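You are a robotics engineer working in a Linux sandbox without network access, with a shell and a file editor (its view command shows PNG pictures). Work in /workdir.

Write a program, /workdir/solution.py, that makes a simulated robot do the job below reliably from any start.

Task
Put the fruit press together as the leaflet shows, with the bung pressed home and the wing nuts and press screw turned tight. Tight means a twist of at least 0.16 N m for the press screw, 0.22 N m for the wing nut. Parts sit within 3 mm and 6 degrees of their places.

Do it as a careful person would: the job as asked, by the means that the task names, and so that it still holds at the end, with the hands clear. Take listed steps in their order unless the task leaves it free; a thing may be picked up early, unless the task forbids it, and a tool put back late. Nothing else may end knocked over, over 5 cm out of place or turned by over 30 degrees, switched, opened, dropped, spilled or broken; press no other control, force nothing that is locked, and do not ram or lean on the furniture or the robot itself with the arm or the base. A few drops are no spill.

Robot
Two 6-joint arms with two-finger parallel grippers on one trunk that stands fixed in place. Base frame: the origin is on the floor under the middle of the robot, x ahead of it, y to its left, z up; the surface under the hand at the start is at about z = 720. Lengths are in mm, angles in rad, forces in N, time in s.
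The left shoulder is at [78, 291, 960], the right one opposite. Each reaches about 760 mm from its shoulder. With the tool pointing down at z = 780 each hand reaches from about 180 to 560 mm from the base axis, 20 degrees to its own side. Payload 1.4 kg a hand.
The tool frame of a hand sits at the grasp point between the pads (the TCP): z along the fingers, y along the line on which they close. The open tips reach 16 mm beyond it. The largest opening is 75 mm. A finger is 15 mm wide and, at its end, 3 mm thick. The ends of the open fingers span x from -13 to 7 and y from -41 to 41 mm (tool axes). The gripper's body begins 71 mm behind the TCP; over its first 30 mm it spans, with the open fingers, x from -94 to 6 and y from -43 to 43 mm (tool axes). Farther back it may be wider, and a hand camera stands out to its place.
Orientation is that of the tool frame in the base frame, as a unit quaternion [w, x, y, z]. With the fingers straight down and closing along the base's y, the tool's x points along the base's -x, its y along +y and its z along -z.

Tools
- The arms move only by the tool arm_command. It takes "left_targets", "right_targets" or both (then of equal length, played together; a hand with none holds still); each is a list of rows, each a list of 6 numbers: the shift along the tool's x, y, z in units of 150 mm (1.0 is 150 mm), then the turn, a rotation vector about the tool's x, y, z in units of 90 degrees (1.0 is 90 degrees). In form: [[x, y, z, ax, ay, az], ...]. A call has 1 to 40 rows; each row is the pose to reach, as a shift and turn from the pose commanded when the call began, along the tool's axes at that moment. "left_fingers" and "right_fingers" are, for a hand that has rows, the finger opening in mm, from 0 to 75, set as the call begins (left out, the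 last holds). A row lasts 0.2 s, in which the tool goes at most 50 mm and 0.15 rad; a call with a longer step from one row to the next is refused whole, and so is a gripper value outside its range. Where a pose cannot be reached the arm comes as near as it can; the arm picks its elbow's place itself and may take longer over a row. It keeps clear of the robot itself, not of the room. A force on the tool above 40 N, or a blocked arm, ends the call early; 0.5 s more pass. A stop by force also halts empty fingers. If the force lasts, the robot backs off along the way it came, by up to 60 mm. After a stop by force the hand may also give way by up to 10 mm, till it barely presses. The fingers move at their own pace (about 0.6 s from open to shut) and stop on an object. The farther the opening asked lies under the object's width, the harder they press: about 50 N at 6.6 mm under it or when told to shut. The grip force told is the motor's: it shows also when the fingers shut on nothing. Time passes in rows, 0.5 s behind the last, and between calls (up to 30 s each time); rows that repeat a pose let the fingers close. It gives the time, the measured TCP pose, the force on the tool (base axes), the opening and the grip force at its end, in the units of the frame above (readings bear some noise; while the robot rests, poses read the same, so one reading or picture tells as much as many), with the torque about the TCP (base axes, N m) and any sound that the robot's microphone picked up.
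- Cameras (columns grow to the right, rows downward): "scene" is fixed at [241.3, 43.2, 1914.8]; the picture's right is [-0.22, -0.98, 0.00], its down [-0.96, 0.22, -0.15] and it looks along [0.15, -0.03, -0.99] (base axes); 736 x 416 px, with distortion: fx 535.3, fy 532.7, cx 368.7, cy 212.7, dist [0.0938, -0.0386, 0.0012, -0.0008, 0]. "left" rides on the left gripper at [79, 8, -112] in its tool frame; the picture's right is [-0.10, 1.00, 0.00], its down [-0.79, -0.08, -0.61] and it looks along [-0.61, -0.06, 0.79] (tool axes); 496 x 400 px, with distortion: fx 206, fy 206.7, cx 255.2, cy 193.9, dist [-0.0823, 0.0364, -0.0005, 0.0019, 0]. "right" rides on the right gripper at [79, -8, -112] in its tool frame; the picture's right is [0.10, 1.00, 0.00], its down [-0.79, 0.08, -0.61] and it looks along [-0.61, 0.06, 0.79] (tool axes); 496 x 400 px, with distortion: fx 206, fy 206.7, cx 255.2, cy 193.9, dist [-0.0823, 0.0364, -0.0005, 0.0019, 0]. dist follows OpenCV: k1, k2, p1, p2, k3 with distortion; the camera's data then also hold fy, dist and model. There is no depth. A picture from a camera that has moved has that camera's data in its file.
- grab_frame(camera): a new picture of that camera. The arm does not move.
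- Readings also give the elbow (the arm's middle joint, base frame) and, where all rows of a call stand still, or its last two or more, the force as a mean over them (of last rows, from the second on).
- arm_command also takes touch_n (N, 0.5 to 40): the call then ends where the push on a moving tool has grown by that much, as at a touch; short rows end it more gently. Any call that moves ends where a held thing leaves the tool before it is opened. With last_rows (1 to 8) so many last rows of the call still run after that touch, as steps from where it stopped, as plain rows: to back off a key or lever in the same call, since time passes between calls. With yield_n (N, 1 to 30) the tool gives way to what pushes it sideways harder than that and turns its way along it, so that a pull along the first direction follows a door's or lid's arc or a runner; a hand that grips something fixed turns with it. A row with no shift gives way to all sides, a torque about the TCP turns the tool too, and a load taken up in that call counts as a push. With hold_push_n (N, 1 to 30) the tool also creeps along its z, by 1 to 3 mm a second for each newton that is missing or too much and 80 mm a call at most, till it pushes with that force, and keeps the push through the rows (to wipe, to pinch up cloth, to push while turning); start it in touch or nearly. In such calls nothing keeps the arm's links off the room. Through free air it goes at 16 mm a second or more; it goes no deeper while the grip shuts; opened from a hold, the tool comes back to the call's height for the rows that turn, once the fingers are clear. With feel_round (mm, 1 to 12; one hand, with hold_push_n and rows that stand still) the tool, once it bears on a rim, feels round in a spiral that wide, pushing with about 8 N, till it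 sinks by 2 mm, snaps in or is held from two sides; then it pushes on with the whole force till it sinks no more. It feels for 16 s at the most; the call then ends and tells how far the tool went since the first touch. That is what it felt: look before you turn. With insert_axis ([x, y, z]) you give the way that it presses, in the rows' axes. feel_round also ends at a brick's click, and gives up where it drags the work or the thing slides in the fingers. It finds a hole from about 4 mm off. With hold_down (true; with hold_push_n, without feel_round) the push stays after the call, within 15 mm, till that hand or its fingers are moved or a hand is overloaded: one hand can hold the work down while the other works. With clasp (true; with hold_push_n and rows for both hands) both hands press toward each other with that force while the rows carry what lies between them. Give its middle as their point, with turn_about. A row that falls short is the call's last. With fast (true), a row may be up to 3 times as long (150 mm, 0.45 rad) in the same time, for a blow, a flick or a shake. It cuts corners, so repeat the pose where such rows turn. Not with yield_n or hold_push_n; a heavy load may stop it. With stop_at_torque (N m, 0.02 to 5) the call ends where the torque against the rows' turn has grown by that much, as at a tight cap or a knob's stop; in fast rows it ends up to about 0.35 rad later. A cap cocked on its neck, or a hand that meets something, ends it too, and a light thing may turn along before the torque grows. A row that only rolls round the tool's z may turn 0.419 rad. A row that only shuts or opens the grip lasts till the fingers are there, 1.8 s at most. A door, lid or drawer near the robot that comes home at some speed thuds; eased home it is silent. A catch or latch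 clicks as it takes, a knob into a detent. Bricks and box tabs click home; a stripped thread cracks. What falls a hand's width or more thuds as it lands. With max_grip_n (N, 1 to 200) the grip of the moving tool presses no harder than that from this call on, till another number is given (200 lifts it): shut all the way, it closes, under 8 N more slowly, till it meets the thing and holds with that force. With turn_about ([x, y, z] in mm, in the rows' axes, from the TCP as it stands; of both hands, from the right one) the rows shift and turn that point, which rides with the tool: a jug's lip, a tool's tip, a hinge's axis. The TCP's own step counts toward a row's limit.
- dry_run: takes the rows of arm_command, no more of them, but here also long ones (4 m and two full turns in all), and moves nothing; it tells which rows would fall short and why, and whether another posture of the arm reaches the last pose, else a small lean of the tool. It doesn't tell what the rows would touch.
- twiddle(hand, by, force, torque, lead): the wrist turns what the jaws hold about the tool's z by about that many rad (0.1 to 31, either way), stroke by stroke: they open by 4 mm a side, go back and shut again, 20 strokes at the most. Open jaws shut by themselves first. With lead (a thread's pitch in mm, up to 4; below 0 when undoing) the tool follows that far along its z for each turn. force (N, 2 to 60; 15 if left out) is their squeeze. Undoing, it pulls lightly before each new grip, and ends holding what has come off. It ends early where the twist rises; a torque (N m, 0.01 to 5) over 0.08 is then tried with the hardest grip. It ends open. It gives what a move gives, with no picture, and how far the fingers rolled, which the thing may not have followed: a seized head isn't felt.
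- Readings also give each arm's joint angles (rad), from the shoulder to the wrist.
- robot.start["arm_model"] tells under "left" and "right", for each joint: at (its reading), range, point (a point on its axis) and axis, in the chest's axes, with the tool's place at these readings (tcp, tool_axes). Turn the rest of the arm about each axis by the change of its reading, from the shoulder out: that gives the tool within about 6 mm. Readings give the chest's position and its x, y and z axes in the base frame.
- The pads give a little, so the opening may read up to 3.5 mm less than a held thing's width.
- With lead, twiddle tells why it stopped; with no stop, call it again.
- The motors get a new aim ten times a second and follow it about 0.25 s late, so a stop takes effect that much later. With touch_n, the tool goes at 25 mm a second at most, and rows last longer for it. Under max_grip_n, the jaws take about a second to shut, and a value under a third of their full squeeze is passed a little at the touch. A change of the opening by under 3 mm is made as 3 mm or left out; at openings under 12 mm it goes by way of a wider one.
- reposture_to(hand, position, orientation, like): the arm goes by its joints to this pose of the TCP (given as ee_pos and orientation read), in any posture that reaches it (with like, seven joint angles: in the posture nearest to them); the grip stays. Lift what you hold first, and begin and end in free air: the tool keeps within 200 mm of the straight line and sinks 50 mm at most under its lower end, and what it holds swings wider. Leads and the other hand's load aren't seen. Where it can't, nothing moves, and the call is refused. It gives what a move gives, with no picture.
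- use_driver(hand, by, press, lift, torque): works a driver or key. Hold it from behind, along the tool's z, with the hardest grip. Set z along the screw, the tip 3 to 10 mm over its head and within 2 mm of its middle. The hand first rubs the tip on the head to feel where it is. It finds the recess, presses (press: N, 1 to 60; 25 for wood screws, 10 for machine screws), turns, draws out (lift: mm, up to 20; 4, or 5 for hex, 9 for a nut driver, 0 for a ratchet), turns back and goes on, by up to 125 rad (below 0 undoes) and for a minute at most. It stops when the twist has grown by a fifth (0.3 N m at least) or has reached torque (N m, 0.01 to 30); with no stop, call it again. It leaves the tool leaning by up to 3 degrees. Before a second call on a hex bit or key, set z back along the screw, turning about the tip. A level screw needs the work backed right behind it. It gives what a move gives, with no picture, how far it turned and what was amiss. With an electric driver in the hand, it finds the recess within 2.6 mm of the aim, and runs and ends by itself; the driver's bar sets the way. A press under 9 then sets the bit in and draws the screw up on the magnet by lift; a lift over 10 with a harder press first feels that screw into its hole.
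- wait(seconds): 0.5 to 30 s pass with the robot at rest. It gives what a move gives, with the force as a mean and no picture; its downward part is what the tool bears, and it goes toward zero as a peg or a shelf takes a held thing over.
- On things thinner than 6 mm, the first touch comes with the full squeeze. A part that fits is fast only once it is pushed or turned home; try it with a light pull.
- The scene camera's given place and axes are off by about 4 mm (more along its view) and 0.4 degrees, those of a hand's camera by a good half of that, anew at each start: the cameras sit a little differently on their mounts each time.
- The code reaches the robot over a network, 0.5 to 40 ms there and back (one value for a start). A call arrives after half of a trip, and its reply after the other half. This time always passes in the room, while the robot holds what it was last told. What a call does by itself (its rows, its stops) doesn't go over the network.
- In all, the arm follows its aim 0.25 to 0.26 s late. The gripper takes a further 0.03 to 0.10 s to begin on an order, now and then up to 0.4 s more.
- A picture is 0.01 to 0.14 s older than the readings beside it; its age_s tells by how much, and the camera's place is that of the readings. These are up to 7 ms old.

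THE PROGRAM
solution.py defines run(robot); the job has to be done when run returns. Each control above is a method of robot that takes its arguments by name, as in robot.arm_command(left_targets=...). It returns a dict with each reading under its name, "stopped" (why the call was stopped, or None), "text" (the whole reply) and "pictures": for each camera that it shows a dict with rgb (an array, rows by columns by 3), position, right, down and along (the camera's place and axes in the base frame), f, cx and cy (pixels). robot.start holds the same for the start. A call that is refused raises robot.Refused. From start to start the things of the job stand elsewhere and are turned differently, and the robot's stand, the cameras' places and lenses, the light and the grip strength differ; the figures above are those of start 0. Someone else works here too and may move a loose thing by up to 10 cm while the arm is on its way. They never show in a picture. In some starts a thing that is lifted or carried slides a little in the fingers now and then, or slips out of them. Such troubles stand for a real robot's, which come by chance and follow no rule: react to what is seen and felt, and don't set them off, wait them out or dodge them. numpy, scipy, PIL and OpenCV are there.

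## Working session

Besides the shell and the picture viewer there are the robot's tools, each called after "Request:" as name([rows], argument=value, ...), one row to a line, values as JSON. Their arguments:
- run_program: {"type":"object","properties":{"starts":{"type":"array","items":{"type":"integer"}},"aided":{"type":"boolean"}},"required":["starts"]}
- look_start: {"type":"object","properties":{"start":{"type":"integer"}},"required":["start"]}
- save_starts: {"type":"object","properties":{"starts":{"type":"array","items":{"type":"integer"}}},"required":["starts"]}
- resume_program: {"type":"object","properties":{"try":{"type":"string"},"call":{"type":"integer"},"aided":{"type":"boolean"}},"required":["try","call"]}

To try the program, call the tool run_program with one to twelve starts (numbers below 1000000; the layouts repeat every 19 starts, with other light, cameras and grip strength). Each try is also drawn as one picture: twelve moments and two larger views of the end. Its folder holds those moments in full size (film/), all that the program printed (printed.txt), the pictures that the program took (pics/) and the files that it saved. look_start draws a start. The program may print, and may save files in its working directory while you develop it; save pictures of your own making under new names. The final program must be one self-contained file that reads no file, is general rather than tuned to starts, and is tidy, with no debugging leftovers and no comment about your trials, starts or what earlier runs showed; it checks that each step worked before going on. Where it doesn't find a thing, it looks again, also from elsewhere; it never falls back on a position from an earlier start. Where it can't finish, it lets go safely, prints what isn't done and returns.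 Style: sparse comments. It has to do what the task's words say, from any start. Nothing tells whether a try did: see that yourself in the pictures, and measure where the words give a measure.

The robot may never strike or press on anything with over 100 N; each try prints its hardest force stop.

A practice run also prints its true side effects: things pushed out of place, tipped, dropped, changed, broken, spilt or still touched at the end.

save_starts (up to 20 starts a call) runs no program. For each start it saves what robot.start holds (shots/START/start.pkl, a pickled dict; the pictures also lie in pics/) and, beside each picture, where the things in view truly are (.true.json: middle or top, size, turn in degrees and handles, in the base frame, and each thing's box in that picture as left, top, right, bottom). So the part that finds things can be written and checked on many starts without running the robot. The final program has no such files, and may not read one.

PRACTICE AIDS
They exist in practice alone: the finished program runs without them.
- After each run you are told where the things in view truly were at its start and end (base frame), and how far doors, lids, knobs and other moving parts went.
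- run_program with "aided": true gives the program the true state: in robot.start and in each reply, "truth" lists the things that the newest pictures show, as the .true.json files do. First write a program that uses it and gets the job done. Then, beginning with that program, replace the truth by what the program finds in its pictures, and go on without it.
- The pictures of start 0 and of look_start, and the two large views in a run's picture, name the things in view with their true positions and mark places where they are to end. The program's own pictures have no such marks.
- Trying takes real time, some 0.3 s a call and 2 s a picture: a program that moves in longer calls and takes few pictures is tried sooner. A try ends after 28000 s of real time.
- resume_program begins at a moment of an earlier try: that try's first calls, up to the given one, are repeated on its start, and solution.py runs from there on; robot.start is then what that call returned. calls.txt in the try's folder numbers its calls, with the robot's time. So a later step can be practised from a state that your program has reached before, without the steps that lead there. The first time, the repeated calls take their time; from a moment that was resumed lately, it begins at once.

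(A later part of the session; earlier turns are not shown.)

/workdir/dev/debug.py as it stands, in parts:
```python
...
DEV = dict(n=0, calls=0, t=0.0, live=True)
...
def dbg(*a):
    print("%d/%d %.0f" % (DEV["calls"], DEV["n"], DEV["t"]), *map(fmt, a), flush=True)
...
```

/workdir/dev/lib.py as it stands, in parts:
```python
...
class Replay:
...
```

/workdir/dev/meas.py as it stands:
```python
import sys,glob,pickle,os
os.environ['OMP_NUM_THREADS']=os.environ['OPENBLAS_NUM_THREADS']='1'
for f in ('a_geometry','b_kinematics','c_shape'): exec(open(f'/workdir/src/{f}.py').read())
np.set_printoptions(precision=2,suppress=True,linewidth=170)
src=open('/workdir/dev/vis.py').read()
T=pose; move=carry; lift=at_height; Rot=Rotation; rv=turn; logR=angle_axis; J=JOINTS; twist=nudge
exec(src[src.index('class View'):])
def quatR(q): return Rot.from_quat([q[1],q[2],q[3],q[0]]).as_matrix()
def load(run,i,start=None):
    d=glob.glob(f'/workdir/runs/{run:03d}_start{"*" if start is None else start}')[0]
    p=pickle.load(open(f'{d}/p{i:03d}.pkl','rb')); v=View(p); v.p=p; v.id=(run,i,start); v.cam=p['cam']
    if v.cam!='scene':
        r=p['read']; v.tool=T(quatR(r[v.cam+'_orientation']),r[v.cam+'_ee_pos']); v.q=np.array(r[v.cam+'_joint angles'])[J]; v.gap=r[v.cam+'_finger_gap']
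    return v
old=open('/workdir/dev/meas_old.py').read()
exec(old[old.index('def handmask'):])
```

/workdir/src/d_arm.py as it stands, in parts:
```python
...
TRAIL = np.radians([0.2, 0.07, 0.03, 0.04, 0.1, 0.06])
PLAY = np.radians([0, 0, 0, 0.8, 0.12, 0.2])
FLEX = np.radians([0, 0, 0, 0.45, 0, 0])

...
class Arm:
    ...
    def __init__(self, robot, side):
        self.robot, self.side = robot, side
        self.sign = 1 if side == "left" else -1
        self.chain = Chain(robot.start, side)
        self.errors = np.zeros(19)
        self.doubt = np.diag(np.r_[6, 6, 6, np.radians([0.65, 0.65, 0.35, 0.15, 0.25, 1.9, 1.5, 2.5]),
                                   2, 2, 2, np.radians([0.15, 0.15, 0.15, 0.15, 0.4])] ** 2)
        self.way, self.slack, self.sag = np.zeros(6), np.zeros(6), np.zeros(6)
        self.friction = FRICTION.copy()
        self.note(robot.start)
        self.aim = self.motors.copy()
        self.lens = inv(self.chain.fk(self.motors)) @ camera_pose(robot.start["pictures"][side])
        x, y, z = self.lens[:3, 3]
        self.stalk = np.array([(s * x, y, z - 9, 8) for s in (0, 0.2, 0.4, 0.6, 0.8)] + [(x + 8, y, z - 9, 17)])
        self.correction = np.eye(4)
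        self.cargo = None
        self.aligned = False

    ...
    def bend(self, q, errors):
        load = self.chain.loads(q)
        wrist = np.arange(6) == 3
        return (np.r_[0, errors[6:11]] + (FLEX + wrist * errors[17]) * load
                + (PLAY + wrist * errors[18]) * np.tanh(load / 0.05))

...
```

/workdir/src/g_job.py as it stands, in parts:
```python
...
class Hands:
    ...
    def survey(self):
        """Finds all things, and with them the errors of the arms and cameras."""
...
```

```bash
cd /workdir; cat src/e_vision.py src/g_job.py
```

```text
# ---------------------------------------------------------------- pictures

# Brightness, red to green and green to blue, as logarithms against the table: middle and spread.
COLOURS = {
    "steel": ((0.55, -0.145, -0.15), (0.5, 0.06, 0.06)),
    "brown": ((-0.7, 0.22, 0.2), (0.4, 0.09, 0.14)),
    "wood": ((-0.1, 0.17, 0.34), (0.5, 0.08, 0.11)),
    "red": ((-0.4, 0.8, 0.0), (0.9, 0.35, 0.2)),
    "black": ((-0.7, -0.11, -0.12), (0.45, 0.07, 0.07)),
    "brass": ((0.2, 0.06, 0.55), (0.9, 0.09, 0.22)),
    "cream": ((0.85, -0.12, -0.02), (0.35, 0.06, 0.07)),
}
WORK_AREA = (240.0, 770.0, -470.0, 620.0)


class View:
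    def __init__(self, picture, mount, q, balls):
        self.mount, self.q, self.balls = mount, q, balls
        self.pose = mount.camera(q, mount.errors)
        self.focal = np.array([picture["f"], picture.get("fy", picture["f"])])
        self.centre = np.array([picture["cx"], picture["cy"]], float)
        self.dist = np.array(picture.get("dist", np.zeros(5)), float)
        self.rgb = cv2.GaussianBlur(picture["rgb"].astype(np.float32), (0, 0), 0.6)
        self.root = np.sqrt(self.rgb + 10)
        self.size = np.array(self.rgb.shape[1::-1])
        self.maps = {}

    @property
    def eye(self):
        return self.pose[:3, 3]

    def project(self, points):
        local = (points - self.eye) @ self.pose[:3, :3]
        depth = np.maximum(local[..., 2], 1e-3)
        x, y = (np.clip(local[..., i] / depth, -2, 2) for i in (0, 1))
        k1, k2, p1, p2, k3 = self.dist
        r = x * x + y * y
        g = np.maximum(1 + r * (k1 + r * (k2 + r * k3)), 0.7) + 2 * (p1 * y + p2 * x)
        return np.stack([x * g + p2 * r, y * g + p1 * r], -1) * self.focal + self.centre

    def inside(self, uv):
        return ((uv > 3) & (uv < self.size - 4)).all(-1)

    def open_to(self, points):
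        """Which points are in the picture and not behind an arm."""
        clear = self.inside(self.project(points))
        balls = carry(self.pose, self.balls[:, :3]) - self.eye
        clear[clear] = ~pierced(points[clear] - self.eye, balls, self.balls[:, 3]).any(1)
        return clear

    def sample(self, image, uv, method=cv2.INTER_LINEAR):
        uv = uv.astype(np.float32)
        return np.concatenate([cv2.remap(image, uv[i:i + 30000], None, method) for i in range(0, len(uv), 30000)])

    def pixel_size(self, point):
        return max((point - self.eye) @ self.pose[:3, 2], 20) / self.focal[0]

    def colour(self, name):
        """How much each pixel looks like the colour, 0 to 1."""
        if "tone" not in self.maps:
            logs = np.log(self.rgb + 8)
            table = at_height(grid(np.arange(290, 660, 15), np.arange(-400, 500, 15)), TABLE)
            table = table[self.open_to(table)]
            logs -= np.median(self.sample(logs, self.project(table)[None])[0] if len(table) > 30 else logs, 0 if len(table) > 30 else (0, 1))
            self.maps["tone"] = logs @ np.float32([[1 / 3, 1, 0], [1 / 3, -1, 1], [1 / 3, 0, -1]])
        if name not in self.maps:
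            middle, width = np.float32(COLOURS[name])
            self.maps[name] = np.exp(-0.25 * (((self.maps["tone"] - middle) / width) ** 2).sum(2) ** 1.5)
        return self.maps[name]

    def grain(self, blur):
        """The direction of the edge at each pixel, as a vector at twice its angle."""
        if blur not in self.maps:
            gx, gy = (cv2.Sobel(self.root, -1, i, 1 - i) / 8 for i in (1, 0))
            tensor = np.dstack([(gx * gx - gy * gy).sum(2), 2 * (gx * gy).sum(2), (gx * gx + gy * gy).sum(2)])
            tensor /= tensor[..., 2:] + 0.12
            self.maps[blur] = cv2.GaussianBlur(tensor[..., :2], (0, 0), blur)
        return self.maps[blur]

    def normals(self, points, tangents):
        along = unit(self.project(points + 0.5 * tangents) - self.project(points))
        return along[..., ::-1] * [-1, 1]

    def support(self, points, normals, blur):
        """Summed agreement of the picture with each set of edge points."""
        grain = self.sample(self.grain(blur), self.project(points).reshape(-1, points.shape[-2], 2))
        nx, ny = np.moveaxis(normals, -1, 0)
        grain = grain.reshape(points.shape[:-1] + (2,))
        return (grain[..., 0] * (nx * nx - ny * ny) + grain[..., 1] * 2 * nx * ny).sum(-1)

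    def match(self, uv, normals, reach):
        """How far along its normal the nearest clear edge lies from each point, and how clear it is."""
        steps = np.arange(-reach - 1.5, reach + 1.51, 0.5)
        lines = uv[:, None] + normals[:, None] * steps[:, None]
        along = normals[:, None, ::-1] * [1, -1]
        profile = sum(self.sample(self.root, lines + k * along, cv2.INTER_CUBIC) for k in (-1, 0, 1)) / 3
        slope = np.linalg.norm(profile[:, 2:] - profile[:, :-2], axis=2)
        peak = (slope[:, 1:-1] >= slope[:, 2:]) & (slope[:, 1:-1] > slope[:, :-2])
        merit = peak * np.minimum(slope[:, 1:-1], 1.5) * np.exp(-(steps[2:-2] / reach) ** 2)
        i, j = np.arange(len(uv)), merit.argmax(1) + 1
        a, b, c = slope[i, j - 1], slope[i, j], slope[i, j + 1]
        fine = np.clip(0.25 * (a - c) / np.minimum(a - 2 * b + c, -1e-6), -0.5, 0.5)
        return steps[j + 1] + fine, peak.any(1) * np.clip((b - 0.15) / 0.5, 0, 1)


class Room:
    """What stands where, and the fitting of that to pictures."""

    def __init__(self, arms):
        self.arms, self.things = arms, []

    def add(self, part, local=None, holder=None):
        self.things.append(Thing(part, local, holder))
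        return self.things[-1]

    def known(self):
        return [thing for thing in self.things if thing.found]

    def covered(self, view, points, things=None):
        things = self.known() if things is None else things
        hidden = ~view.open_to(points)
        if things:
            poses = np.array([thing.pose for thing in things])
            middles = carry(poses, [[thing.part.middle] for thing in things])[:, 0]
            near = pierced(points - view.eye, middles - view.eye, np.array([thing.part.size for thing in things]))
            for thing, M, rays in zip(things, inv(poses), near.T):
                rays = rays & ~hidden
                if rays.any():
                    hidden[rays] = thing.part.hides(carry(M, view.eye), carry(M, points[rays]))
        return hidden

    def outline(self, view, things):
        """The edge points of things that the view shows, their directions and whose they are."""
        points, tangents, owners = [np.zeros((0, 3))], [np.zeros((0, 3))], [np.zeros(0, int)]
        for k, thing in enumerate(things):
            M = thing.pose
            p, t = thing.part.edges(carry(inv(M), view.eye))
            points.append(carry(M, p))
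            tangents.append(t @ M[:3, :3].T)
            owners.append(np.full(len(p), k))
        points, tangents, owners = np.vstack(points), np.vstack(tangents), np.concatenate(owners)
        shown = ~self.covered(view, points) & (np.abs((unit(points - view.eye) * tangents).sum(1)) < 0.985)
        return points[shown], tangents[shown], owners[shown]

    def family(self, thing):
        return [other for other in self.known() if other.rides(thing)]

    def agreement(self, views, thing):
        """How well the views bear the thing out, 0 to 1, and how many edge points they show of it."""
        hits, count = 0.0, 0
        for view in views:
            points, tangents, _ = self.outline(view, [thing])
            if len(points):
                normals = view.normals(points, tangents)
                gap, weight = view.match(view.project(points), normals, 1.5)
                grain = view.sample(view.grain(0.5), view.project(points)[None])[0]
                lined_up = (grain * np.c_[normals[:, 0] ** 2 - normals[:, 1] ** 2, 2 * normals.prod(1)]).sum(1)
                hits += ((weight > 0.05) * (lined_up > 0.5 * np.linalg.norm(grain, axis=1)) * np.exp(-(gap / 0.9) ** 4)).sum()
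                count += len(points)
        return hits / (count + 3), count

    def tint(self, views, thing):
        """How much of the thing shows its colour."""
        values, others = [], [other for other in self.known() if other is not thing]
        spots = carry(thing.pose, thing.part.spots)
        for view in views:
            shown = spots[~self.covered(view, spots, others)]
            if len(shown):
                values += list(view.sample(view.colour(thing.part.colour), view.project(shown)[None])[0])
        return np.sum(values) / (len(values) + 1)

    def adjust(self, views, movers, marks=(), reaches=(3, 2, 1.5), learn=False):
        """Fits the movers (thing: spread) to the views. With marks, things that stay, it fits the cameras too."""
        things = [t for t in self.known() if t in marks or any(t.rides(mover) for mover in movers)]
        cameras = learn or bool(marks)
        mounts = list(dict.fromkeys(view.mount for view in views)) if cameras else []
        bases = {**movers, **{m: np.linalg.cholesky(m.doubt) for m in mounts},
                 **{view: view.mount.jitter for view in views if cameras}}
        ends = np.cumsum([basis.shape[1] for basis in bases.values()])
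        slot = {key: slice(end - basis.shape[1], end) for (key, basis), end in zip(bases.items(), ends)}
        x, first = np.zeros(ends[-1]), {thing: thing.pose for thing in movers}
        links = {view: np.zeros((6, len(x))) for view in views}
        given = {view: view.mount.camera(view.q, view.mount.errors) for view in views}
        for view in views if cameras else []:
            probes = [view.mount.camera(view.q, view.mount.errors + 0.01 * d) for d in bases[view.mount].T]
            links[view][:, slot[view.mount]] = 100 * displacement(given[view], np.array(probes)).T
            links[view][:, slot[view]] = bases[view]
        if cameras:
            stack = np.vstack([links[view] / np.repeat([1, 0.003], 3)[:, None] for view in views])
            moved = np.concatenate([displacement(given[view], view.pose) / np.repeat([1, 0.003], 3) for view in views])
            x = np.linalg.solve(stack.T @ stack + 1e-3 * np.eye(len(x)), stack.T @ moved)

        def apply():
            for thing, basis in movers.items():
                thing.put(displaced(first[thing], basis @ x[slot[thing]]), thing.holder)
            for view in views if cameras else []:
                errors = view.mount.errors + bases[view.mount] @ x[slot[view.mount]]
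                view.pose = displaced(view.mount.camera(view.q, errors), bases[view] @ x[slot[view]])

        information = np.eye(len(x))
        for reach in reaches:
            found = {}
            for view in views:
                points, tangents, owners = self.outline(view, things)
                if len(points):
                    uv, normals = view.project(points), view.normals(points, tangents)
                    gap, weight = view.match(uv, normals, reach)
                    local = inv(np.array([t.pose for t in things]))[owners] @ np.c_[points, np.ones(len(uv))][..., None]
                    found[view] = local, owners, uv + normals * gap[:, None], normals, weight
            for _ in range(2):
                information, pull = np.eye(len(x)), -x
                poses = np.array([thing.pose for thing in things])
                for view, (local, owners, target, normals, weight) in found.items():
                    points = (poses[owners] @ local)[:, :3, 0]
                    uv = view.project(points)
                    gap = ((target - uv) * normals).sum(1)
                    rate = np.stack([((view.project(points + d) - uv) * normals).sum(1) for d in 0.1 * np.eye(3)], 1) * 10
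                    J = -np.c_[rate, np.cross(points - view.eye, rate)] @ links[view]
                    for thing, basis in movers.items():
                        own = np.array([t.rides(thing) for t in things])[owners]
                        J[own, slot[thing]] = np.c_[rate, np.cross(points - thing.pose[:3, 3], rate)][own] @ basis
                    w = weight / (1 + (gap / (0.3 * reach)) ** 2) ** 2 / 0.6 ** 2
                    information = information + J.T @ (J * w[:, None])
                    pull = pull + J.T @ (w * gap)
                x = x + np.linalg.solve(information, pull)
                apply()
        doubt = np.linalg.inv(information)
        for mount in mounts if learn else []:
            mount.errors = mount.errors + bases[mount] @ x[slot[mount]]
            mount.doubt = bases[mount] @ doubt[slot[mount], slot[mount]] @ bases[mount].T

    def swivel(self, view, things, limit):
        """Turns the view's camera, by up to limit degrees, to where it best shows the things."""
        for half, step, blur in ((limit, 0.9, 2.5), (1.0, 0.33, 1.0)):
            points, tangents, _ = self.outline(view, things)
            if len(points) < 30:
                return
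            thin = len(points) // 160 + 1
            points, tangents = points[::thin], tangents[::thin]
            spins = turn(np.radians(grid(span(half, step), span(half, step), span(half, 2 * step))) @ view.pose[:3, :3].T)
            scores = view.support((points - view.eye) @ spins + view.eye, view.normals(points, tangents), blur)
            view.pose = pose(spins[scores.argmax()] @ view.pose[:3, :3], view.eye)

    def best_views(self, views, point, n):
        """The views that show the place most closely."""
        probes = point + np.r_[np.eye(3), -np.eye(3)[:2]] * 12
        merits = [(~self.covered(view, probes)).mean() ** 2 / view.pixel_size(point) for view in views]
        return [views[i] for i in np.argsort(merits)[::-1][:n] if merits[i] > 0]

    def hints(self, views, thing, area, level):
        """Places in the area where the colours suggest the thing, best first, each with a way to lie."""
        x0, x1, y0, y1 = area
        step = 1.5 if thing.part.size < 30 else 3.0
        xs, ys = np.arange(x0, x1, step), np.arange(y0, y1, step)
        places, hints = grid(xs, ys), []
        for rest, period, face in thing.part.rests:
            points = at_height(places, level + face)
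            coarse = points.reshape(len(xs), len(ys), 3)[2::4, 2::4]
            total, weights = 0.0, 1e-6
            for view in views:
                shown = view.open_to(coarse.reshape(-1, 3)).reshape(coarse.shape[:2]).astype(np.float32)
                weight = cv2.resize(shown, (len(ys), len(xs))) / view.pixel_size(points.mean(0))
                colour = view.sample(view.colour(thing.part.colour), view.project(points).reshape(len(xs), len(ys), 2))
                total, weights = total + weight * colour, weights + weight
            plan, best = np.float32(total / weights), np.zeros((len(xs), len(ys)), np.float32)
            half = int(thing.part.size / step) + 8
            for yaw in np.arange(0, period or 1, 15):
                mask = np.zeros((2 * half + 1,) * 2, np.uint8)
                for solid in thing.part.solids:
                    corners = carry(pose(rz(yaw)) @ rest, solid)[:, 1::-1] / step + half
                    cv2.fillConvexPoly(mask, cv2.convexHull(np.int32(corners.round())), 1)
                ring = cv2.dilate(mask, np.ones((11, 11))) - cv2.dilate(mask, np.ones((3, 3)))
                best = np.maximum(best, cv2.filter2D(plan, -1, np.float32(mask / mask.sum() - 0.8 * ring / ring.sum())))
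            peaks = np.flatnonzero((best == cv2.dilate(best, np.ones((13, 13)))) & (best > 0.06))
            hints += [(best.flat[i], places[i], rest, period) for i in peaks]
        return [hint[1:] for hint in sorted(hints, key=lambda hint: -hint[0])]

    def try_at(self, views, thing, place, rest, period, level, half):
        """Tries all turns and small shifts of the thing about a place, and leaves it at the best."""
        pixel = min(view.pixel_size(np.r_[place, level]) for view in views)
        step = max(1.5 * pixel, half / 5)
        shifts = at_height(grid(span(half, step), span(half, step)), 0)
        turns = span(15, min(15, np.degrees(1.5 * step / thing.part.size))) if period else np.zeros(1)
        best = (-np.inf,)
        for yaw in np.arange(0, period or 1, 30):
            thing.put(pose(rz(yaw), (*place, level)) @ rest)
            centre, scores, count = np.r_[place, level], 0.0, 15
            for view in views:
                points, tangents, _ = self.outline(view, self.family(thing))
                if len(points):
                    thin = len(points) // 120 + 1
                    spun = (points[::thin] - centre) @ np.swapaxes(rz(turns), 1, 2) + centre
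                    normals = view.normals(spun, tangents[::thin] @ np.swapaxes(rz(turns), 1, 2))
                    scores = scores + view.support(spun[:, None] + shifts[:, None], normals[:, None], 1.0)
                    count += spun.shape[1]
            if count > 15 and scores.max() / count > best[0]:
                i, j = np.unravel_index(scores.argmax(), scores.shape)
                best = scores.max() / count, pose(rz(yaw + turns[i]), centre + shifts[j]) @ rest
        if len(best) > 1:
            thing.put(best[1])

    def search(self, views, thing, area=WORK_AREA, level=TABLE, tries=5):
        """Looks for the thing on the table; if it isn't found, it keeps no place."""
        best = (0.0, None)
        thing.local = thing.holder = None
        taken = [other for other in self.known() if other.holder is None]
        hints = [hint for hint in self.hints(views, thing, area, level)
                 if self.room_at(np.r_[hint[0], level + 5], taken) > 0]
        for place, rest, period in hints[:tries]:
            thing.local = None
            near = self.best_views(views, np.r_[place, level + 15], 3)
            if near:
                self.try_at(near, thing, place, rest, period, level, 6 + thing.part.size / 8)
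                self.adjust(near, {thing: spread(4, 4, 0.5, az=8)})
                fit, count = self.agreement(near, thing)
                tint = self.tint(near, thing)
                dbg("  try", thing.part.name, thing.pose[:2, 3], fit, count, tint)
                merit = fit * min(1.0, tint / 0.3) * min(1.0, count / 40)
                if merit > best[0]:
                    best = merit, thing.pose
                if merit > 0.7:
                    break
        thing.local = best[1] if best[0] > 0.45 else None
        return thing.found

    def room_at(self, point, things):
        return self.clearance(np.r_[point, 0.0][None], things, floor=False)

    def clearance(self, balls, things, cap=40.0, floor=True):
        """The least distance of each set of balls from the things and the table."""
        flat = balls.reshape(-1, 4)
        gaps = np.minimum(flat[:, 2] - flat[:, 3] - TABLE, cap) if floor else np.full(len(flat), cap)
        for thing in things:
            reach = thing.part.size + cap + flat[:, 3]
            near = np.flatnonzero(((flat[:, :3] - thing.middle) ** 2).sum(1) < reach ** 2)
            for frame, (hx, hy, hz, corner, wall) in thing.part.bulk if len(near) else []:
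                x, y, z = (np.abs(carry(inv(thing.pose @ frame), flat[near, :3])) - [hx - corner, hy - corner, hz]).T
                side = np.hypot(np.maximum(x, 0), np.maximum(y, 0)) + np.minimum(np.maximum(x, y), 0) - corner
                side = np.maximum(side, -side - wall)
                gap = np.hypot(np.maximum(side, 0), np.maximum(z, 0)) + np.minimum(np.maximum(side, z), 0)
                gaps[near] = np.minimum(gaps[near], gap - flat[near, 3])
        return gaps.reshape(balls.shape[:-1]).min(-1)


# ---------------------------------------------------------------- looking and moving

# Tool place, heading and tilt of the left hand's first looks; the right hand's are their mirror image.
SURVEY = (((340, 400, 1000), 0, 0), ((470, 330, 1010), -25, 22), ((340, 150, 1000), 20, 0),
          ((420, 60, 1010), -15, 28), ((330, 60, 990), -75, 5))
PARK = ((230, 520, 1010), 10, 5)


class Hands:
    def __init__(self, robot):
        self.robot = robot
        self.left, self.right = self.arms = [Arm(robot, side) for side in ("left", "right")]
        self.scene = Mount(robot.start["pictures"]["scene"])
        self.room = room = Room(self.arms)
        self.planner = Planner(room)
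        self.base, self.rack, self.cage, self.beam, self.ram, self.strainer, self.block, self.bung = (
            room.add(make()) for make in
            (make_base, make_rack, make_cage, make_beam, make_ram, make_strainer, make_block, make_bung))
        stave, nut = make_stave(), make_nut()
        self.staves = [room.add(stave, pocket, self.rack) for pocket in POCKETS]
        self.nuts = [room.add(nut), room.add(nut)]
        self.screw = room.add(make_screw(), pose(rz(90), (0, 0, 4)), self.block)

    def view(self, picture, arm=None):
        mount = arm or self.scene
        q = arm and arm.chain.ik(camera_pose(picture) @ inv(arm.lens)) - TRAIL * arm.slack
        balls = np.vstack([other.balls(other.q, other.gap) for other in self.arms])
        eye = arm.pose @ arm.lens @ nudge(arm.errors[11:17]) if arm else mount.camera(q, mount.errors)
        balls = np.c_[carry(inv(eye), balls[:, :3]), balls[:, 3] + (1.5 if arm else 8)]
        return View(picture, mount, q, balls[np.linalg.norm(balls[:, :3], axis=1) > balls[:, 3] + 25])

    def snap(self, arm=None):
        name = arm.side if arm else "scene"
        return self.view(self.robot.grab_frame(camera=name)["pictures"][name], arm)

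    def posture(self, arm, place, yaw, tilt):
        return arm.chain.ik(pose(pointing(arm.sign * yaw, tilt), np.multiply(place, [1, arm.sign, 1])))

    def park(self, arm):
        q = self.posture(arm, *PARK)
        if np.abs(arm.q - q).max() > 0.1:
            arm.sweep(self.planner.route(arm, q, arm.gap))

    def travel(self, arm, q, fingers=None):
        for other in self.arms:
            if other is not arm:
                self.park(other)
        arm.correction = np.eye(4)
        return arm.sweep(self.planner.route(arm, q, max(arm.gap, fingers or 0)), fingers=fingers, rest=2)

    def survey(self):
        """Finds all things, and with them the errors of the arms and cameras."""
        room = self.room
        views = [self.view(self.robot.start["pictures"]["scene"])]
        for arm in self.arms:
            arm.sweep([self.posture(arm, *PARK)])
        views.append(self.snap())
        large = [self.base, self.rack, self.cage, self.beam, self.ram, self.strainer, self.block]
        shots = {}
        for arm in self.arms:
            shots[arm] = []
            for place in SURVEY:
                arm.sweep([self.posture(arm, *place)], fingers=75, rest=2)
                shots[arm].append(self.snap(arm))
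            arm.sweep([self.posture(arm, (380, 300, 1030), 0, 15), self.posture(arm, *PARK)])
        for _ in range(3):
            for thing in large:
                if not thing.found:
                    room.search(views, thing)
            for arm in self.arms:
                views += self.align(arm, shots[arm], views, [thing for thing in large if thing.found])
            if all(thing.found for thing in large) and not any(shots.values()):
                break
        if not (self.base.found and all(arm.aligned for arm in self.arms)):
            raise Failed("the press was not found")
        room.adjust(views, {thing: spread(5, 5, 0.3, az=2) for thing in large if thing.found}, learn=True)
        for thing in (*self.nuts, self.bung):
            room.search(views, thing)
        self.views = views
        dbg("SURVEY", self)

    def align(self, arm, shots, views, things):
        """Takes from shots those that can be laid over the things, and returns them."""
        room, good = self.room, []
        marks = [member for thing in things for member in room.family(thing)]
        for view in sorted(shots, key=lambda view: -len(room.outline(view, marks)[0])):
            guide = good or [other for other in views if other.mount is arm]
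            errors, doubt = arm.errors, arm.doubt
            if guide:
                room.adjust(guide, {}, marks, reaches=(1.5,), learn=True)
            view.pose = arm.camera(view.q, arm.errors)
            arm.errors, arm.doubt = errors, doubt
            room.swivel(view, marks, 3.5 if guide else 8.0)
            room.adjust([view], {}, marks, reaches=(5, 4, 3, 2))
            fits = np.array([room.agreement([view], thing) for thing in things])
            dbg("  align", arm.side, fits[:, 0] @ fits[:, 1] / (fits[:, 1].sum() + 30), fits.T)
            if fits[:, 0] @ fits[:, 1] / (fits[:, 1].sum() + 30) > 0.42:
                good.append(view)
                shots.remove(view)
                arm.aligned = True
        if good:
            room.adjust(views + good, {thing: spread(5, 5, 0.3, az=2) for thing in things}, marks)
        return good
```

```bash
cd /workdir; cat dev/debug.py dev/lib.py exp/survey.py; ls runs; ls start0/pics
```

```text
import pickle, time, os, sys
np.set_printoptions(precision=2, suppress=True, linewidth=200)
DEV = dict(n=0, calls=0, t=0.0, live=True)
def fmt(a):
    if isinstance(a, float): return "%.2f" % a
    if isinstance(a, np.ndarray) and a.shape == (4, 4): return "[%.1f %.1f %.1f yaw %.1f slant %.1f]" % (*a[:3, 3], heading(a[:3, 0]), slant(a))
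    if isinstance(a, np.ndarray): return str(a).replace("\n", "")
    if isinstance(a, Thing): return a.part.name + (fmt(a.pose) if a.found else "[?]")
    if isinstance(a, Arm): return a.side
    if isinstance(a, Hands): return " ".join(fmt(t) for t in a.room.things if t.part.name != "stave") + "".join("\n  %s %s" % (m.side, fmt(m.errors * np.repeat([1, 57.3, 1, 57.3], [3, 8, 3, 5]))) for m in a.arms)
    return str(a)
def dbg(*a):
    print("%d/%d %.0f" % (DEV["calls"], DEV["n"], DEV["t"]), *map(fmt, a), flush=True)
def overlay(room, v, sc=2, at=None, half=40, text="", things=None, balls=False):
    im = cv2.resize(v.rgb[:, :, ::-1].clip(0, 255).astype(np.uint8), None, fx=sc, fy=sc, interpolation=cv2.INTER_CUBIC)
    P = room.outline(v, room.known() if things is None else things)[0]
    for p in (v.project(P) + .5) * sc - .5: cv2.circle(im, tuple(np.round(p * 8).astype(int)), 6 if sc < 3 else 8, (0, 255, 0), -1, cv2.LINE_AA, 3)
    if balls:
        for b in v.balls:
            if b[2] > 20: cv2.circle(im, tuple(((v.project(carry(v.pose, b[:3])) + .5) * sc).astype(int)), int(b[3] / b[2] * v.focal[0] * sc), (255, 200, 0), 1)
    if at is not None: im = cv2.getRectSubPix(im, (2 * half * sc, 2 * half * sc), tuple((v.project(np.array(at, float)) + .5) * sc))
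    if v.mount.side != "scene": im = im[::-1, ::-1]
    im = np.ascontiguousarray(im); cv2.putText(im, str(text), (3, 18), 0, .6, (0, 255, 255), 1); return im
def dbg_view(room, v, text=""):
    cv2.imwrite(DEV.get("dir", ".") + "/o%03d.jpg" % getattr(v, "n", DEV["n"]), overlay(room, v, 3, text="%d %s" % (getattr(v, "n", DEV["n"]), text)), [1, 88])
class Tap:
    """Records every call and reply, for replay."""
    def __init__(s, robot):
        s.robot, s.start, s.Refused = robot, robot.start, robot.Refused
        s.f = open("tape.pkl", "wb"); pickle.dump(robot.start, s.f)
    def __getattr__(s, name):
        def call(**k):
            r = getattr(s.robot, name)(**k)
            DEV["calls"] += 1; DEV["n"] += name == "grab_frame"; DEV["t"] = r.get("time", DEV["t"])
            keep = dict(r) if name == "grab_frame" else {a: b for a, b in r.items() if a != "pictures"}
            pickle.dump((name, k, keep), s.f); s.f.flush()
            if r.get("stopped") or any("reach" in a for a in r): dbg("STOPPED", r.get("stopped"), [b for a, b in r.items() if "reach" in a])
            snd = [(a, b) for a, b in r.items() if "sound" in a or "heard" in a]
            if snd: dbg("SOUND", snd)
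            return r
        return call
import sys,glob,pickle,os,time
os.environ['OMP_NUM_THREADS']=os.environ['OPENBLAS_NUM_THREADS']='1'
for f in sorted(glob.glob('/workdir/src/*.py'))+['/workdir/dev/debug.py']: exec(compile(open(f).read(),f,'exec'))
DEV['dir']='/workdir/tmp'
def sheet(ims,cols,name='a'):
    h=max(i.shape[0] for i in ims); w=max(i.shape[1] for i in ims)
    ims=[np.pad(i,((0,h-i.shape[0]),(0,w-i.shape[1]),(0,0))) for i in ims]
    while len(ims)%cols: ims.append(ims[0]*0)
    cv2.imwrite(f'/workdir/tmp/{name}.png',np.vstack([np.hstack(ims[i:i+cols]) for i in range(0,len(ims),cols)]))
class End(BaseException): pass
def folder(run,start='*'): return glob.glob(f'/workdir/runs/{int(run):03d}_start{start}')[0]
class Replay:
    class Refused(Exception): pass
    def __init__(s,run,start='*',until=1e9):
        s.f=open(folder(run,start)+'/tape.pkl','rb'); s.start=pickle.load(s.f); s.until=until; DEV.update(n=0,calls=0,t=0.)
    def __getattr__(s,name):
        def call(**k):
            if DEV['calls']>=s.until: raise End('until')
            try: n,_,r=pickle.load(s.f)
            except EOFError: raise End('tape out')
            if n!=name: raise End(f'diverged at {DEV["calls"]}: {name} for {n}')
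            DEV['calls']+=1; DEV['n']+=name=='grab_frame'; DEV['t']=r.get('time',DEV['t']); return r
        return call
def tape(run,start='*'):
    f=open(folder(run,start)+'/tape.pkl','rb'); out=[('start',{},pickle.load(f))]
    while True:
        try: out.append(pickle.load(f))
        except EOFError: return out
def run(robot):
    print(os.getcwd(), os.path.exists('/workdir/NOTES.md'))
    h=Hands(Tap(robot)); h.survey()
    for i,v in enumerate(h.views): v.n=i; dbg_view(h.room,v)
    rng=np.random.default_rng(0)
    if h.bung.found:
        a=h.right
        for yaw,t,d in ((0,15,60),(50,20,30),(-40,20,30),(20,35,25)):
            T=pose(pointing(yaw+heading(h.bung.middle-a.chain.shoulder),t),h.bung.middle+[0,0,d+16]); q=a.solve(T)
            if a.chain.margin(q)<.1 or h.planner.clearance(a,q,75)<12: continue
            h.travel(a,q); dbg('hover',a.miss(T)); a.settle(T); dbg('settled',a.miss(T)); v=h.snap(a); dbg_view(h.room,v)
    for a in h.arms:
        for k in range(5):
            T=pose(pointing(rng.uniform(-40,40)-a.sign*25,rng.uniform(15,35)),[rng.uniform(400,480),a.sign*rng.uniform(0,150),1020]); q=a.solve(T)
            if a.chain.margin(q)<.1: continue
            h.travel(a,q); m=[a.miss(T)]; T=shift(z=-25)@T; a.line(T); m.append(a.miss(T)); c=DEV['calls']; a.settle(T); m.append(a.miss(T)); c=DEV['calls']-c
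            for dz in (-8,-20):
                T=shift(z=dz)@T; a.line(T,6); m.append(a.miss(T))
            dbg(a,'travel,line,settle(%d),-8,-20'%c,*[x.round(1) for x in m])
        dbg(np.degrees(a.sag),np.degrees(a.friction))
002_start1
003_start0
004_start0
005_start1
006_start1
007_start1
008_start10
008_start12
008_start13
008_start2
008_start3
008_start4
008_start5
008_start7
008_start8
008_start9
009_start3
010_start9
011_start10
011_start2
011_start7
011_start8
000_left.json
000_left.png
000_right.json
000_right.png
000_scene.json
000_scene.png
```

View /workdir/start0/pics/000_scene.png

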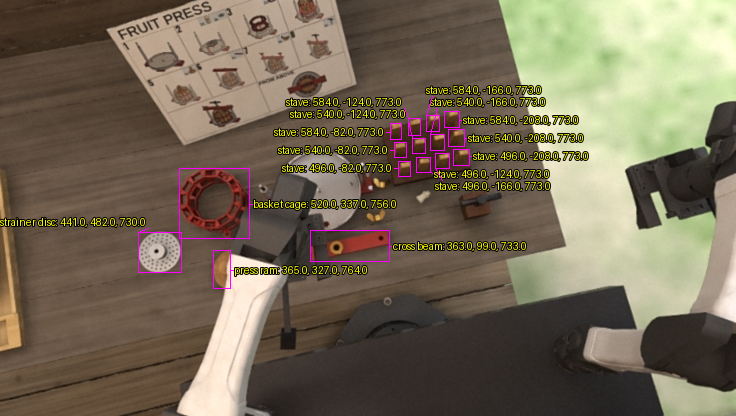

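```bash
cd /workdir; ls runs/011_start8 | head -40; grep -a "hover\|settled" runs/011_start*/printed.txt | head; grep -a "try bung" runs/011_start*/printed.txt | cut -c1-120
```

```text
calls.txt
film
film.png
o000.jpg
o001.jpg
o002.jpg
o003.jpg
o004.jpg
o005.jpg
o006.jpg
o007.jpg
o008.jpg
o009.jpg
o010.jpg
o011.jpg
pics
printed.txt
solution.py
tape.pkl
runs/011_start10/printed.txt:25/11 38   try bung [413.78 -65.22] 0.39 191 0.7162838
runs/011_start10/printed.txt:25/11 38   try bung [671.44 116.38] 0.23 194 0.43868244
runs/011_start10/printed.txt:25/11 38   try bung [670.01  84.95] 0.15 194 0.45179278
runs/011_start10/printed.txt:25/11 38   try bung [666.95 242.66] 0.25 195 0.4152403
runs/011_start10/printed.txt:25/11 38   try bung [669.92 171.46] 0.24 192 0.45007622
runs/011_start2/printed.txt:25/11 40   try bung [ 303.45 -312.22] 0.44 195 0.6340798
runs/011_start2/printed.txt:25/11 40   try bung [646.97 381.68] 0.34 196 0.6665846
runs/011_start2/printed.txt:25/11 40   try bung [693.69  67.92] 0.26 192 0.61300904
runs/011_start2/printed.txt:25/11 40   try bung [679.38 181.  ] 0.27 171 0.62595356
runs/011_start2/printed.txt:25/11 40   try bung [664.   475.76] 0.29 178 0.71244043
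runs/011_start7/printed.txt:25/11 38   try bung [ 474.25 -329.52] 0.35 178 0.6072013
runs/011_start7/printed.txt:25/11 38   try bung [650.12 164.68] 0.21 193 0.7559133
runs/011_start7/printed.txt:25/11 38   try bung [649.1 227.2] 0.36 190 0.7121614
runs/011_start7/printed.txt:25/11 38   try bung [653.76 455.57] 0.26 163 0.61014897
runs/011_start7/printed.txt:25/11 38   try bung [649.91 178.28] 0.19 187 0.7557776
runs/011_start8/printed.txt:25/11 39   try bung [402.49  51.35] 0.43 195 0.58797896
runs/011_start8/printed.txt:25/11 39   try bung [653.14 448.41] 0.30 191 0.64548784
runs/011_start8/printed.txt:25/11 39   try bung [644.44 452.79] 0.26 198 0.70604354
runs/011_start8/printed.txt:25/11 39   try bung [650.43 380.84] 0.26 196 0.6710596
runs/011_start8/printed.txt:25/11 39   try bung [669.24 235.4 ] 0.35 196 0.6114242
```

```bash
cd /workdir; cat dev/k2.py; grep -a -A2 "SURVEY" runs/011_start*/printed.txt | grep -a "left\|right" | cut -c1-200
```

```text
from k1 import *
from scipy.optimize import minimize
def groups(k,d):
    C=d['read']; M,pts,ax=k.frames(d['q']); Rt=C[:3,:3].T; p=C[:3,3]; q=d['q']
    def rot(a,o): return np.r_[Rt@np.cross(a,p-o),Rt@a]*np.pi/180
    def tr(a): return np.r_[Rt@a,0,0,0]
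    J=[rot(ax[j],pts[j]) for j in range(6)]; tau=k.loads(q); G={}
    I=np.eye(6); G['camp']=list(I[:3]); G['camr']=list(I[3:]*np.pi/180)
    for j in range(6):
        G[f'off{j}']=[J[j]]
        if j: G[f'comp{j}']=[J[j]*tau[j]]
        G[f'gain{j}']=[J[j]*(q[j]-[0,.5,1.5,.6,1.57,0][j])]
        G[f'dir{j}']=[J[j]*np.clip((d['c'][j]-q[j])/.008,-1,1)]
        if j>2: G[f'sg{j}']=[J[j]*np.tanh(tau[j]/.05)]
        G[f'sin{j}']=[J[j]*np.sin(2*q[j]),J[j]*np.cos(2*q[j])]
    G['basep']=[tr(a) for a in np.eye(3)]; G['baser']=[rot(a,pts[0]) for a in np.eye(3)[:2]]
    for j in (1,2,3): 
        u=unit(pts[j+1]-pts[j]-((pts[j+1]-pts[j])@ax[1])*ax[1]); G[f'len{j}']=[tr(u)]
    for j in (1,2,3,4,5):
        u=unit(np.cross(ax[j],[.3,.5,.8])); 
        F=k.frames(q)
    for j in (1,2,3):
        u=unit(pts[j+1]-pts[j]-((pts[j+1]-pts[j])@ax[1])*ax[1]); G[f'tw{j}']=[rot(u,pts[j]),rot(np.cross(u,ax[1]),pts[j])]
    return G,J
S=[]
for s in starts:
    for h in ('left','right'):
        L=data(s,h); k=CH[s,h]
        if len(L)<9: continue
        g=[groups(k,d) for d in L]; names=list(g[0][0])
        A={n:np.vstack([np.array(x[0][n]).T for x in g]) for n in names}
        y=np.concatenate([offset(inv(d['read'])@d['pose']) for d in L])
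        # one relinearisation
        from scipy.linalg import block_diag
        N=block_diag(*[d['cov'] for d in L])
        NJ=[block_diag(*[np.outer(x[1][j],x[1][j]) for x in g]) for j in range(6)]
        S.append((A,y,N,NJ,(s,h)))
shared=[n for n in names if n[:4] in('comp','gain') or n[:2] in ('di','sg','le','of')]
def cov(x,s):
    A,y,N,NJ,_=s
    return sum(np.exp(2*a)*A[n]@A[n].T for a,n in zip(x,names))+np.exp(2*x[-7])*N+sum(np.exp(2*a)*n for a,n in zip(x[-6:],NJ))
def nll(x,show=False):
    Ki=[np.linalg.inv(cov(x,s)) for s in S]; B=[np.hstack([s[0][n] for n in shared]) for s in S]
    H=sum(b.T@k@b for b,k in zip(B,Ki))+np.eye(len(shared))*.25; m=np.linalg.solve(H,sum(b.T@k@s[1] for b,k,s in zip(B,Ki,S)))
    v=0; g=np.zeros(len(x))
    for s,k,b in zip(S,Ki,B):
        r=s[1]-b@m; al=k@r; v+=.5*r@al-.5*np.linalg.slogdet(k)[1]; Q=k-np.outer(al,al)
        parts=[s[0][n]@s[0][n].T for n in names]+[s[2]]+s[3]
        g+=np.array([(Q*p).sum() for p in parts])*np.exp(2*x)
    if show: print({n:(round(a,2),round(e,2)) for n,a,e in zip(shared,m.tolist(),np.sqrt(np.diag(np.linalg.inv(H))).tolist())})
    return v,g
x=np.r_[np.zeros(len(names))-1,1,[-2]*6]
r=minimize(nll,x,jac=True,method='L-BFGS-B',bounds=[(-6,3)]*len(x),options=dict(maxiter=80)); print(r.fun)
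print({n:round(float(np.exp(a)),2) for n,a in zip(names+['N']+list('123456'),r.x)}); nll(r.x,True)
runs/011_start10/printed.txt-  left [-11.85  -2.97   0.24   0.22  -0.41   0.06   0.08  -0.01  -2.77  -0.97  -3.5   -1.2    2.6    2.9    0.01  -0.04   0.01  -0.03  -0.72]
runs/011_start10/printed.txt-  right [ 1.94 -3.46 -2.09 -0.05 -0.47 -0.09  0.06  0.05  0.33 -0.46  2.12 -1.38 -0.65  2.27 -0.05 -0.01  0.02 -0.06 -0.65]
runs/011_start2/printed.txt-  left [ 2.5   4.68 -1.68  0.19 -0.58  0.48  0.23  0.12  2.58 -2.11  2.24  0.58 -1.15 -0.44 -0.09 -0.12 -0.11 -0.02 -0.61]
runs/011_start2/printed.txt-  right [ 6.42  2.78 -6.11 -0.36 -1.1  -0.17  0.28  0.17  3.24 -1.2  -6.32 -3.16  1.8   0.23  0.12  0.11  0.1  -0.02 -0.73]
runs/011_start7/printed.txt-  left [-8.17  2.44  0.89 -0.03 -0.49 -0.14  0.15  0.02 -1.27  0.97  0.92 -0.72 -0.15  1.95 -0.15 -0.12 -0.08 -0.04 -0.69]
runs/011_start7/printed.txt-  right [12.12  6.54 -3.99 -0.22 -0.73  0.04  0.19  0.14  3.68  1.14 -3.39  1.06 -1.98 -3.2  -0.2  -0.   -0.03 -0.02 -0.57]
runs/011_start8/printed.txt-  left [-3.22  3.29 -0.45  0.14 -0.73  0.27  0.28  0.1   0.72 -1.06  3.05  2.14 -0.5   0.82 -0.02 -0.04 -0.08 -0.03 -0.68]
runs/011_start8/printed.txt-  right [-17.56   1.21  -1.51  -0.21  -0.94   0.2    0.29   0.07  -2.34   0.38  -2.22   0.01  -0.79   0.49   0.12   0.02   0.01  -0.08  -0.73]
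```

```bash
cd /workdir; cat dev/k1.py; grep -n "def loads" -A8 dev/kin.py; cd dev; time python3 k2.py 2>&1 | tail -3 | cut -c1-2500
```

```text
from meas import *
from scipy.optimize import least_squares
D=pickle.load(open('poses8.pkl','rb'))
starts=sorted({d['start'] for d in D})
CH={(s,h):Chain(pickle.load(open(f'/workdir/runs/008_start{s}/start.pkl','rb')),h) for s in starts for h in('left','right')}
def data(s,h): return [d for d in D if d['start']==s and d['cam']==h and d['fit'][1]>=.6 and d['fit'][0]>120]
def feats(k,d):
    tau=k.loads(d['q']); return tau
def resid(k,L,fn,x):
    out=[]
    for d in L:
        M=k.fk(d['q']+fn(d,x))@inv(k.fk(d['q']))@d['read']@nudge(x[:6]*[1,1,1,.01745,.01745,.01745])
        out.append(offset(inv(M)@d['pose']))
    return np.array(out)
if __name__=='__main__':
  for s in starts:
    for h in ('left','right'):
        L=data(s,h); k=CH[s,h]
        if len(L)<9: print(s,h,len(L)); continue
        for d in L: d['tau']=k.loads(d['q']); d['W']=np.linalg.cholesky(np.linalg.inv(d['cov']*4+np.diag([.3]*3+[.001]*3)**2))
        fn=lambda d,x: np.radians(x[6:12]+x[12:18]*d['tau'])
        pri=np.r_[[2.5]*3,[.3]*3,[2]*6,[.01,.2,.2,1,1,3]]
        f=lambda x: np.r_[np.concatenate([d['W'].T@r for d,r in zip(L,resid(k,L,fn,x))]),x/pri]
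        x=least_squares(f,np.zeros(18),loss='soft_l1').x; r=resid(k,L,fn,x)
        print(s,h,len(L),'cam',x[:6],'off',x[6:12],'comp',x[12:18],'rms',np.sqrt((r**2).mean(0))*[1,1,1,57,57,57])
-4012.64471833865
{'camp': 2.02, 'camr': 0.11, 'off0': 0.33, 'gain0': 0.0, 'dir0': 0.0, 'sin0': 0.0, 'off1': 0.06, 'comp1': 0.02, 'gain1': 0.01, 'dir1': 0.02, 'sin1': 0.0, 'off2': 0.23, 'comp2': 0.04, 'gain2': 0.03, 'dir2': 0.0, 'sin2': 0.0, 'off3': 1.93, 'comp3': 0.02, 'gain3': 0.02, 'dir3': 0.0, 'sg3': 0.04, 'sin3': 0.01, 'off4': 1.34, 'comp4': 0.03, 'gain4': 0.01, 'dir4': 0.0, 'sg4': 0.02, 'sin4': 0.02, 'off5': 2.45, 'comp5': 0.28, 'gain5': 0.01, 'dir5': 0.0, 'sg5': 0.02, 'sin5': 0.02, 'basep': 5.69, 'baser': 0.64, 'len1': 0.52, 'len2': 0.53, 'len3': 0.56, 'tw1': 0.06, 'tw2': 0.01, 'tw3': 0.0, 'N': 1.76, '1': 0.07, '2': 0.0, '3': 0.02, '4': 0.01, '5': 0.04, '6': 0.0}
{'off0': (-0.01, 0.08), 'gain0': (0.08, 0.02), 'dir0': (-0.2, 0.01), 'off1': (0.37, 0.31), 'comp1': (0.08, 0.08), 'gain1': (0.37, 0.2), 'dir1': (-0.07, 0.01), 'off2': (0.1, 0.45), 'comp2': (-0.01, 0.16), 'gain2': (0.16, 0.08), 'dir2': (-0.03, 0.0), 'off3': (0.43, 0.47), 'comp3': (0.41, 0.12), 'gain3': (-0.01, 0.12), 'dir3': (-0.03, 0.0), 'sg3': (0.13, 0.01), 'off4': (0.15, 0.3), 'comp4': (-0.02, 0.62), 'gain4': (-0.04, 0.24), 'dir4': (-0.1, 0.0), 'sg4': (0.12, 0.02), 'off5': (0.22, 0.54), 'comp5': (0.02, 2.0), 'gain5': (0.03, 0.01), 'dir5': (-0.06, 0.0), 'sg5': (0.26, 0.13), 'len1': (-0.71, 0.38), 'len2': (-0.16, 0.36), 'len3': (0.02, 0.55)}
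real	0m2.980s
user	0m2.674s
sys	0m0.257s
```

```bash
cd /workdir; python3 - <<'E'
import re
p='src/d_arm.py'; s=open(p).read()
s=s.replace("PLAY = np.radians([0, 0, 0, 0.8, 0.12, 0.2])\nFLEX = np.radians([0, 0, 0, 0.45, 0, 0])","PLAY = np.radians([0, 0, 0, 0.13, 0.12, 0.2])\nFLEX = np.radians([0, 0, 0, 0.42, 0, 0])\nDROOP = np.radians([0, 0.3, 0.1, 0, 0, 0])")
s=s.replace("self.errors = np.zeros(19)","self.errors = np.zeros(17)").replace("np.radians([0.15, 0.15, 0.15, 0.15, 0.4])] ** 2)","np.radians([0.15, 0.15, 0.15])] ** 2)")
s=s.replace("""        wrist = np.arange(6) == 3
        return (np.r_[0, errors[6:11]] + (FLEX + wrist * errors[17]) * load
                + (PLAY + wrist * errors[18]) * np.tanh(load / 0.05))""","""        return np.r_[0, errors[6:11]] + DROOP + FLEX * load + PLAY * np.tanh(load / 0.05)""")
s=s.replace("errors[11:17]","errors[11:]")
open(p,'w').write(s)
p='src/g_job.py'; s=open(p).read(); s=s.replace("errors[11:17]","errors[11:]"); open(p,'w').write(s)
p='dev/debug.py'; s=open(p).read()
s=s.replace("[3, 8, 3, 5]","[3, 8, 3, 3]")
s=s.replace('''def dbg(*a):
    print("%d/%d %.0f" % (DEV["calls"], DEV["n"], DEV["t"]), *map(fmt, a), flush=True)''','''def dbg(*a):
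    print("%d/%d %.0f" % (DEV["calls"], DEV["n"], DEV["t"]), *map(fmt, a), flush=True, file=DEV.get("log") or sys.stdout)''')
s=s.replace('''        s.f = open("tape.pkl", "wb")''','''        DEV["log"] = open("log.txt", "w")
        s.f = open("tape.pkl", "wb")''')
open(p,'w').write(s)
E
cat > dev/r1.py <<'E'
from lib import *
for st in sys.argv[2:]:
    t=time.time(); h=Hands(Replay(sys.argv[1],st))
    try: h.survey()
    except (End,Failed) as e: print(e)
    print('time',time.time()-t)
E
cd dev; python3 r1.py 11 10 | cut -c1-260
```

```text
25/11 38   try base [ 473.16 -490.43] 0.09 271 0.2111091
25/11 38   try base [489.03  58.56] 0.48 256 0.3882584
25/11 38   try base [ 507.5  -367.05] 0.13 170 0.48146555
25/11 38   try base [ 499.17 -359.46] 0.14 152 0.49565628
25/11 38   try base [369.54 340.36] 0.12 380 0.26967087
25/11 38   try rack [ 560.93 -213.96] 0.80 13 0.10570758
25/11 38   try rack [ 563.52 -164.57] 0.14 11 0.23940387
25/11 38   try rack [428.39 172.2 ] 0.13 107 0.09344458
25/11 38   try rack [780.29 283.97] 0.13 152 0.0144104
25/11 38   try basket cage [557.81 357.79] 0.69 322 0.6333717
25/11 38   try basket cage [547.05 365.91] 0.32 318 0.5485121
25/11 38   try basket cage [253.44 240.33] 0.10 566 0.15245102
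25/11 38   try basket cage [503.42 404.94] 0.21 348 0.37003723
25/11 38   try basket cage [321.78 228.16] 0.17 329 0.15013842
25/11 38   try cross beam [298.75 149.44] 0.89 249 0.5654736
25/11 38   try press ram [415.4  164.82] 0.70 168 0.49025345
25/11 38   try strainer disc [383.81 354.36] 0.89 129 0.79295516
25/11 38   try block [672.12 306.46] 0.28 44 0.21987203
25/11 38   try block [680.49 109.04] 0.20 43 0.081146054
25/11 38   try block [ 598.06 -293.4 ] 0.28 35 0.04976911
25/11 38   align left 0.54 [[  0.36   0.49   0.81   0.66   0.9 ] [274.   326.   148.    98.    95.  ]]
25/11 38   align left 0.51 [[  0.28   0.35   0.84   0.77   0.8 ] [270.   117.   140.    91.    95.  ]]
25/11 38   align left 0.50 [[  0.4    0.61   0.     0.62   0.  ] [280.   299.     0.    96.     0.  ]]
25/11 38   align left 0.43 [[  0.37   0.     0.9    0.7    0.  ] [207.     0.    44.    13.     0.  ]]
25/11 38   align left 0.53 [[  0.6    0.52   0.     0.     0.  ] [222.    80.     0.     0.     0.  ]]
25/11 38   align right 0.59 [[  0.62   0.55   0.     0.7    0.86] [291.   235.     0.    81.    34.  ]]
25/11 38   align right 0.62 [[  0.45   0.52   0.82   0.82   0.88] [232.   102.   148.    81.    95.  ]]
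25/11 38   align right 0.47 [[  0.52   0.46   0.     0.54   0.25] [282.   250.     0.    54.     1.  ]]
25/11 38   align right 0.57 [[  0.55   0.44   0.8    0.77   0.  ] [263.    20.    44.    72.     0.  ]]
25/11 38   align right 0.48 [[  0.55   0.     0.     0.     0.  ] [209.     0.     0.     0.     0.  ]]
25/11 38   try rack [ 539.3  -197.46] 0.85 181 0.7790969
25/11 38   try block [ 389.67 -273.23] 0.81 129 0.51610225
25/11 38   try wing nut [ 309.48 -145.94] 0.69 248 0.60277224
25/11 38   try wing nut [ 316.59 -144.74] 0.27 231 0.48866412
25/11 38   try wing nut [ 416.25 -388.31] 0.71 183 0.63105476
25/11 38   try wing nut [ 309.48 -145.94] 0.69 248 0.60277224
25/11 38   try wing nut [ 316.59 -144.74] 0.27 231 0.48866412
25/11 38   try wing nut [ 555.67 -310.96] 0.21 234 0.010978665
25/11 38   try wing nut [ 627.3  -310.59] 0.18 222 0.009678329
25/11 38   try wing nut [ 613.45 -247.9 ] 0.00 0 0.00
25/11 38   try bung [413.26 -64.01] 0.41 191 0.712346
25/11 38   try bung [670.94  87.4 ] 0.20 194 0.45290515
25/11 38   try bung [672.04 109.54] 0.24 195 0.39463258
25/11 38   try bung [668.55 241.52] 0.22 194 0.41345805
25/11 38   try bung [689.47 412.62] 0.32 192 0.35160685
25/11 38 SURVEY base[495.2 58.3 720.0 yaw -179.8 slant 0.0] rack[540.5 -197.0 720.4 yaw 0.0 slant 0.0] basket cage[565.3 359.7 719.7 yaw 99.8 slant 0.0] cross beam[302.2 152.6 720.2 yaw 81.3 slant 0.0] press ram[419.8 167.0 719.7 yaw -0.1 slant 0.0] strainer d
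  left [-12.51  -3.53   1.67   0.03  -0.81   0.18   0.09  -0.02  -2.99  -0.97  -3.62   0.07   0.46   3.43  -0.03  -0.08  -0.05]
  right [ 0.69 -5.43 -0.43 -0.17 -0.54 -0.08  0.09  0.04 -0.12 -0.78  2.1  -1.76  0.08  2.82 -0.04 -0.05 -0.01]
time 8.995898485183716
```

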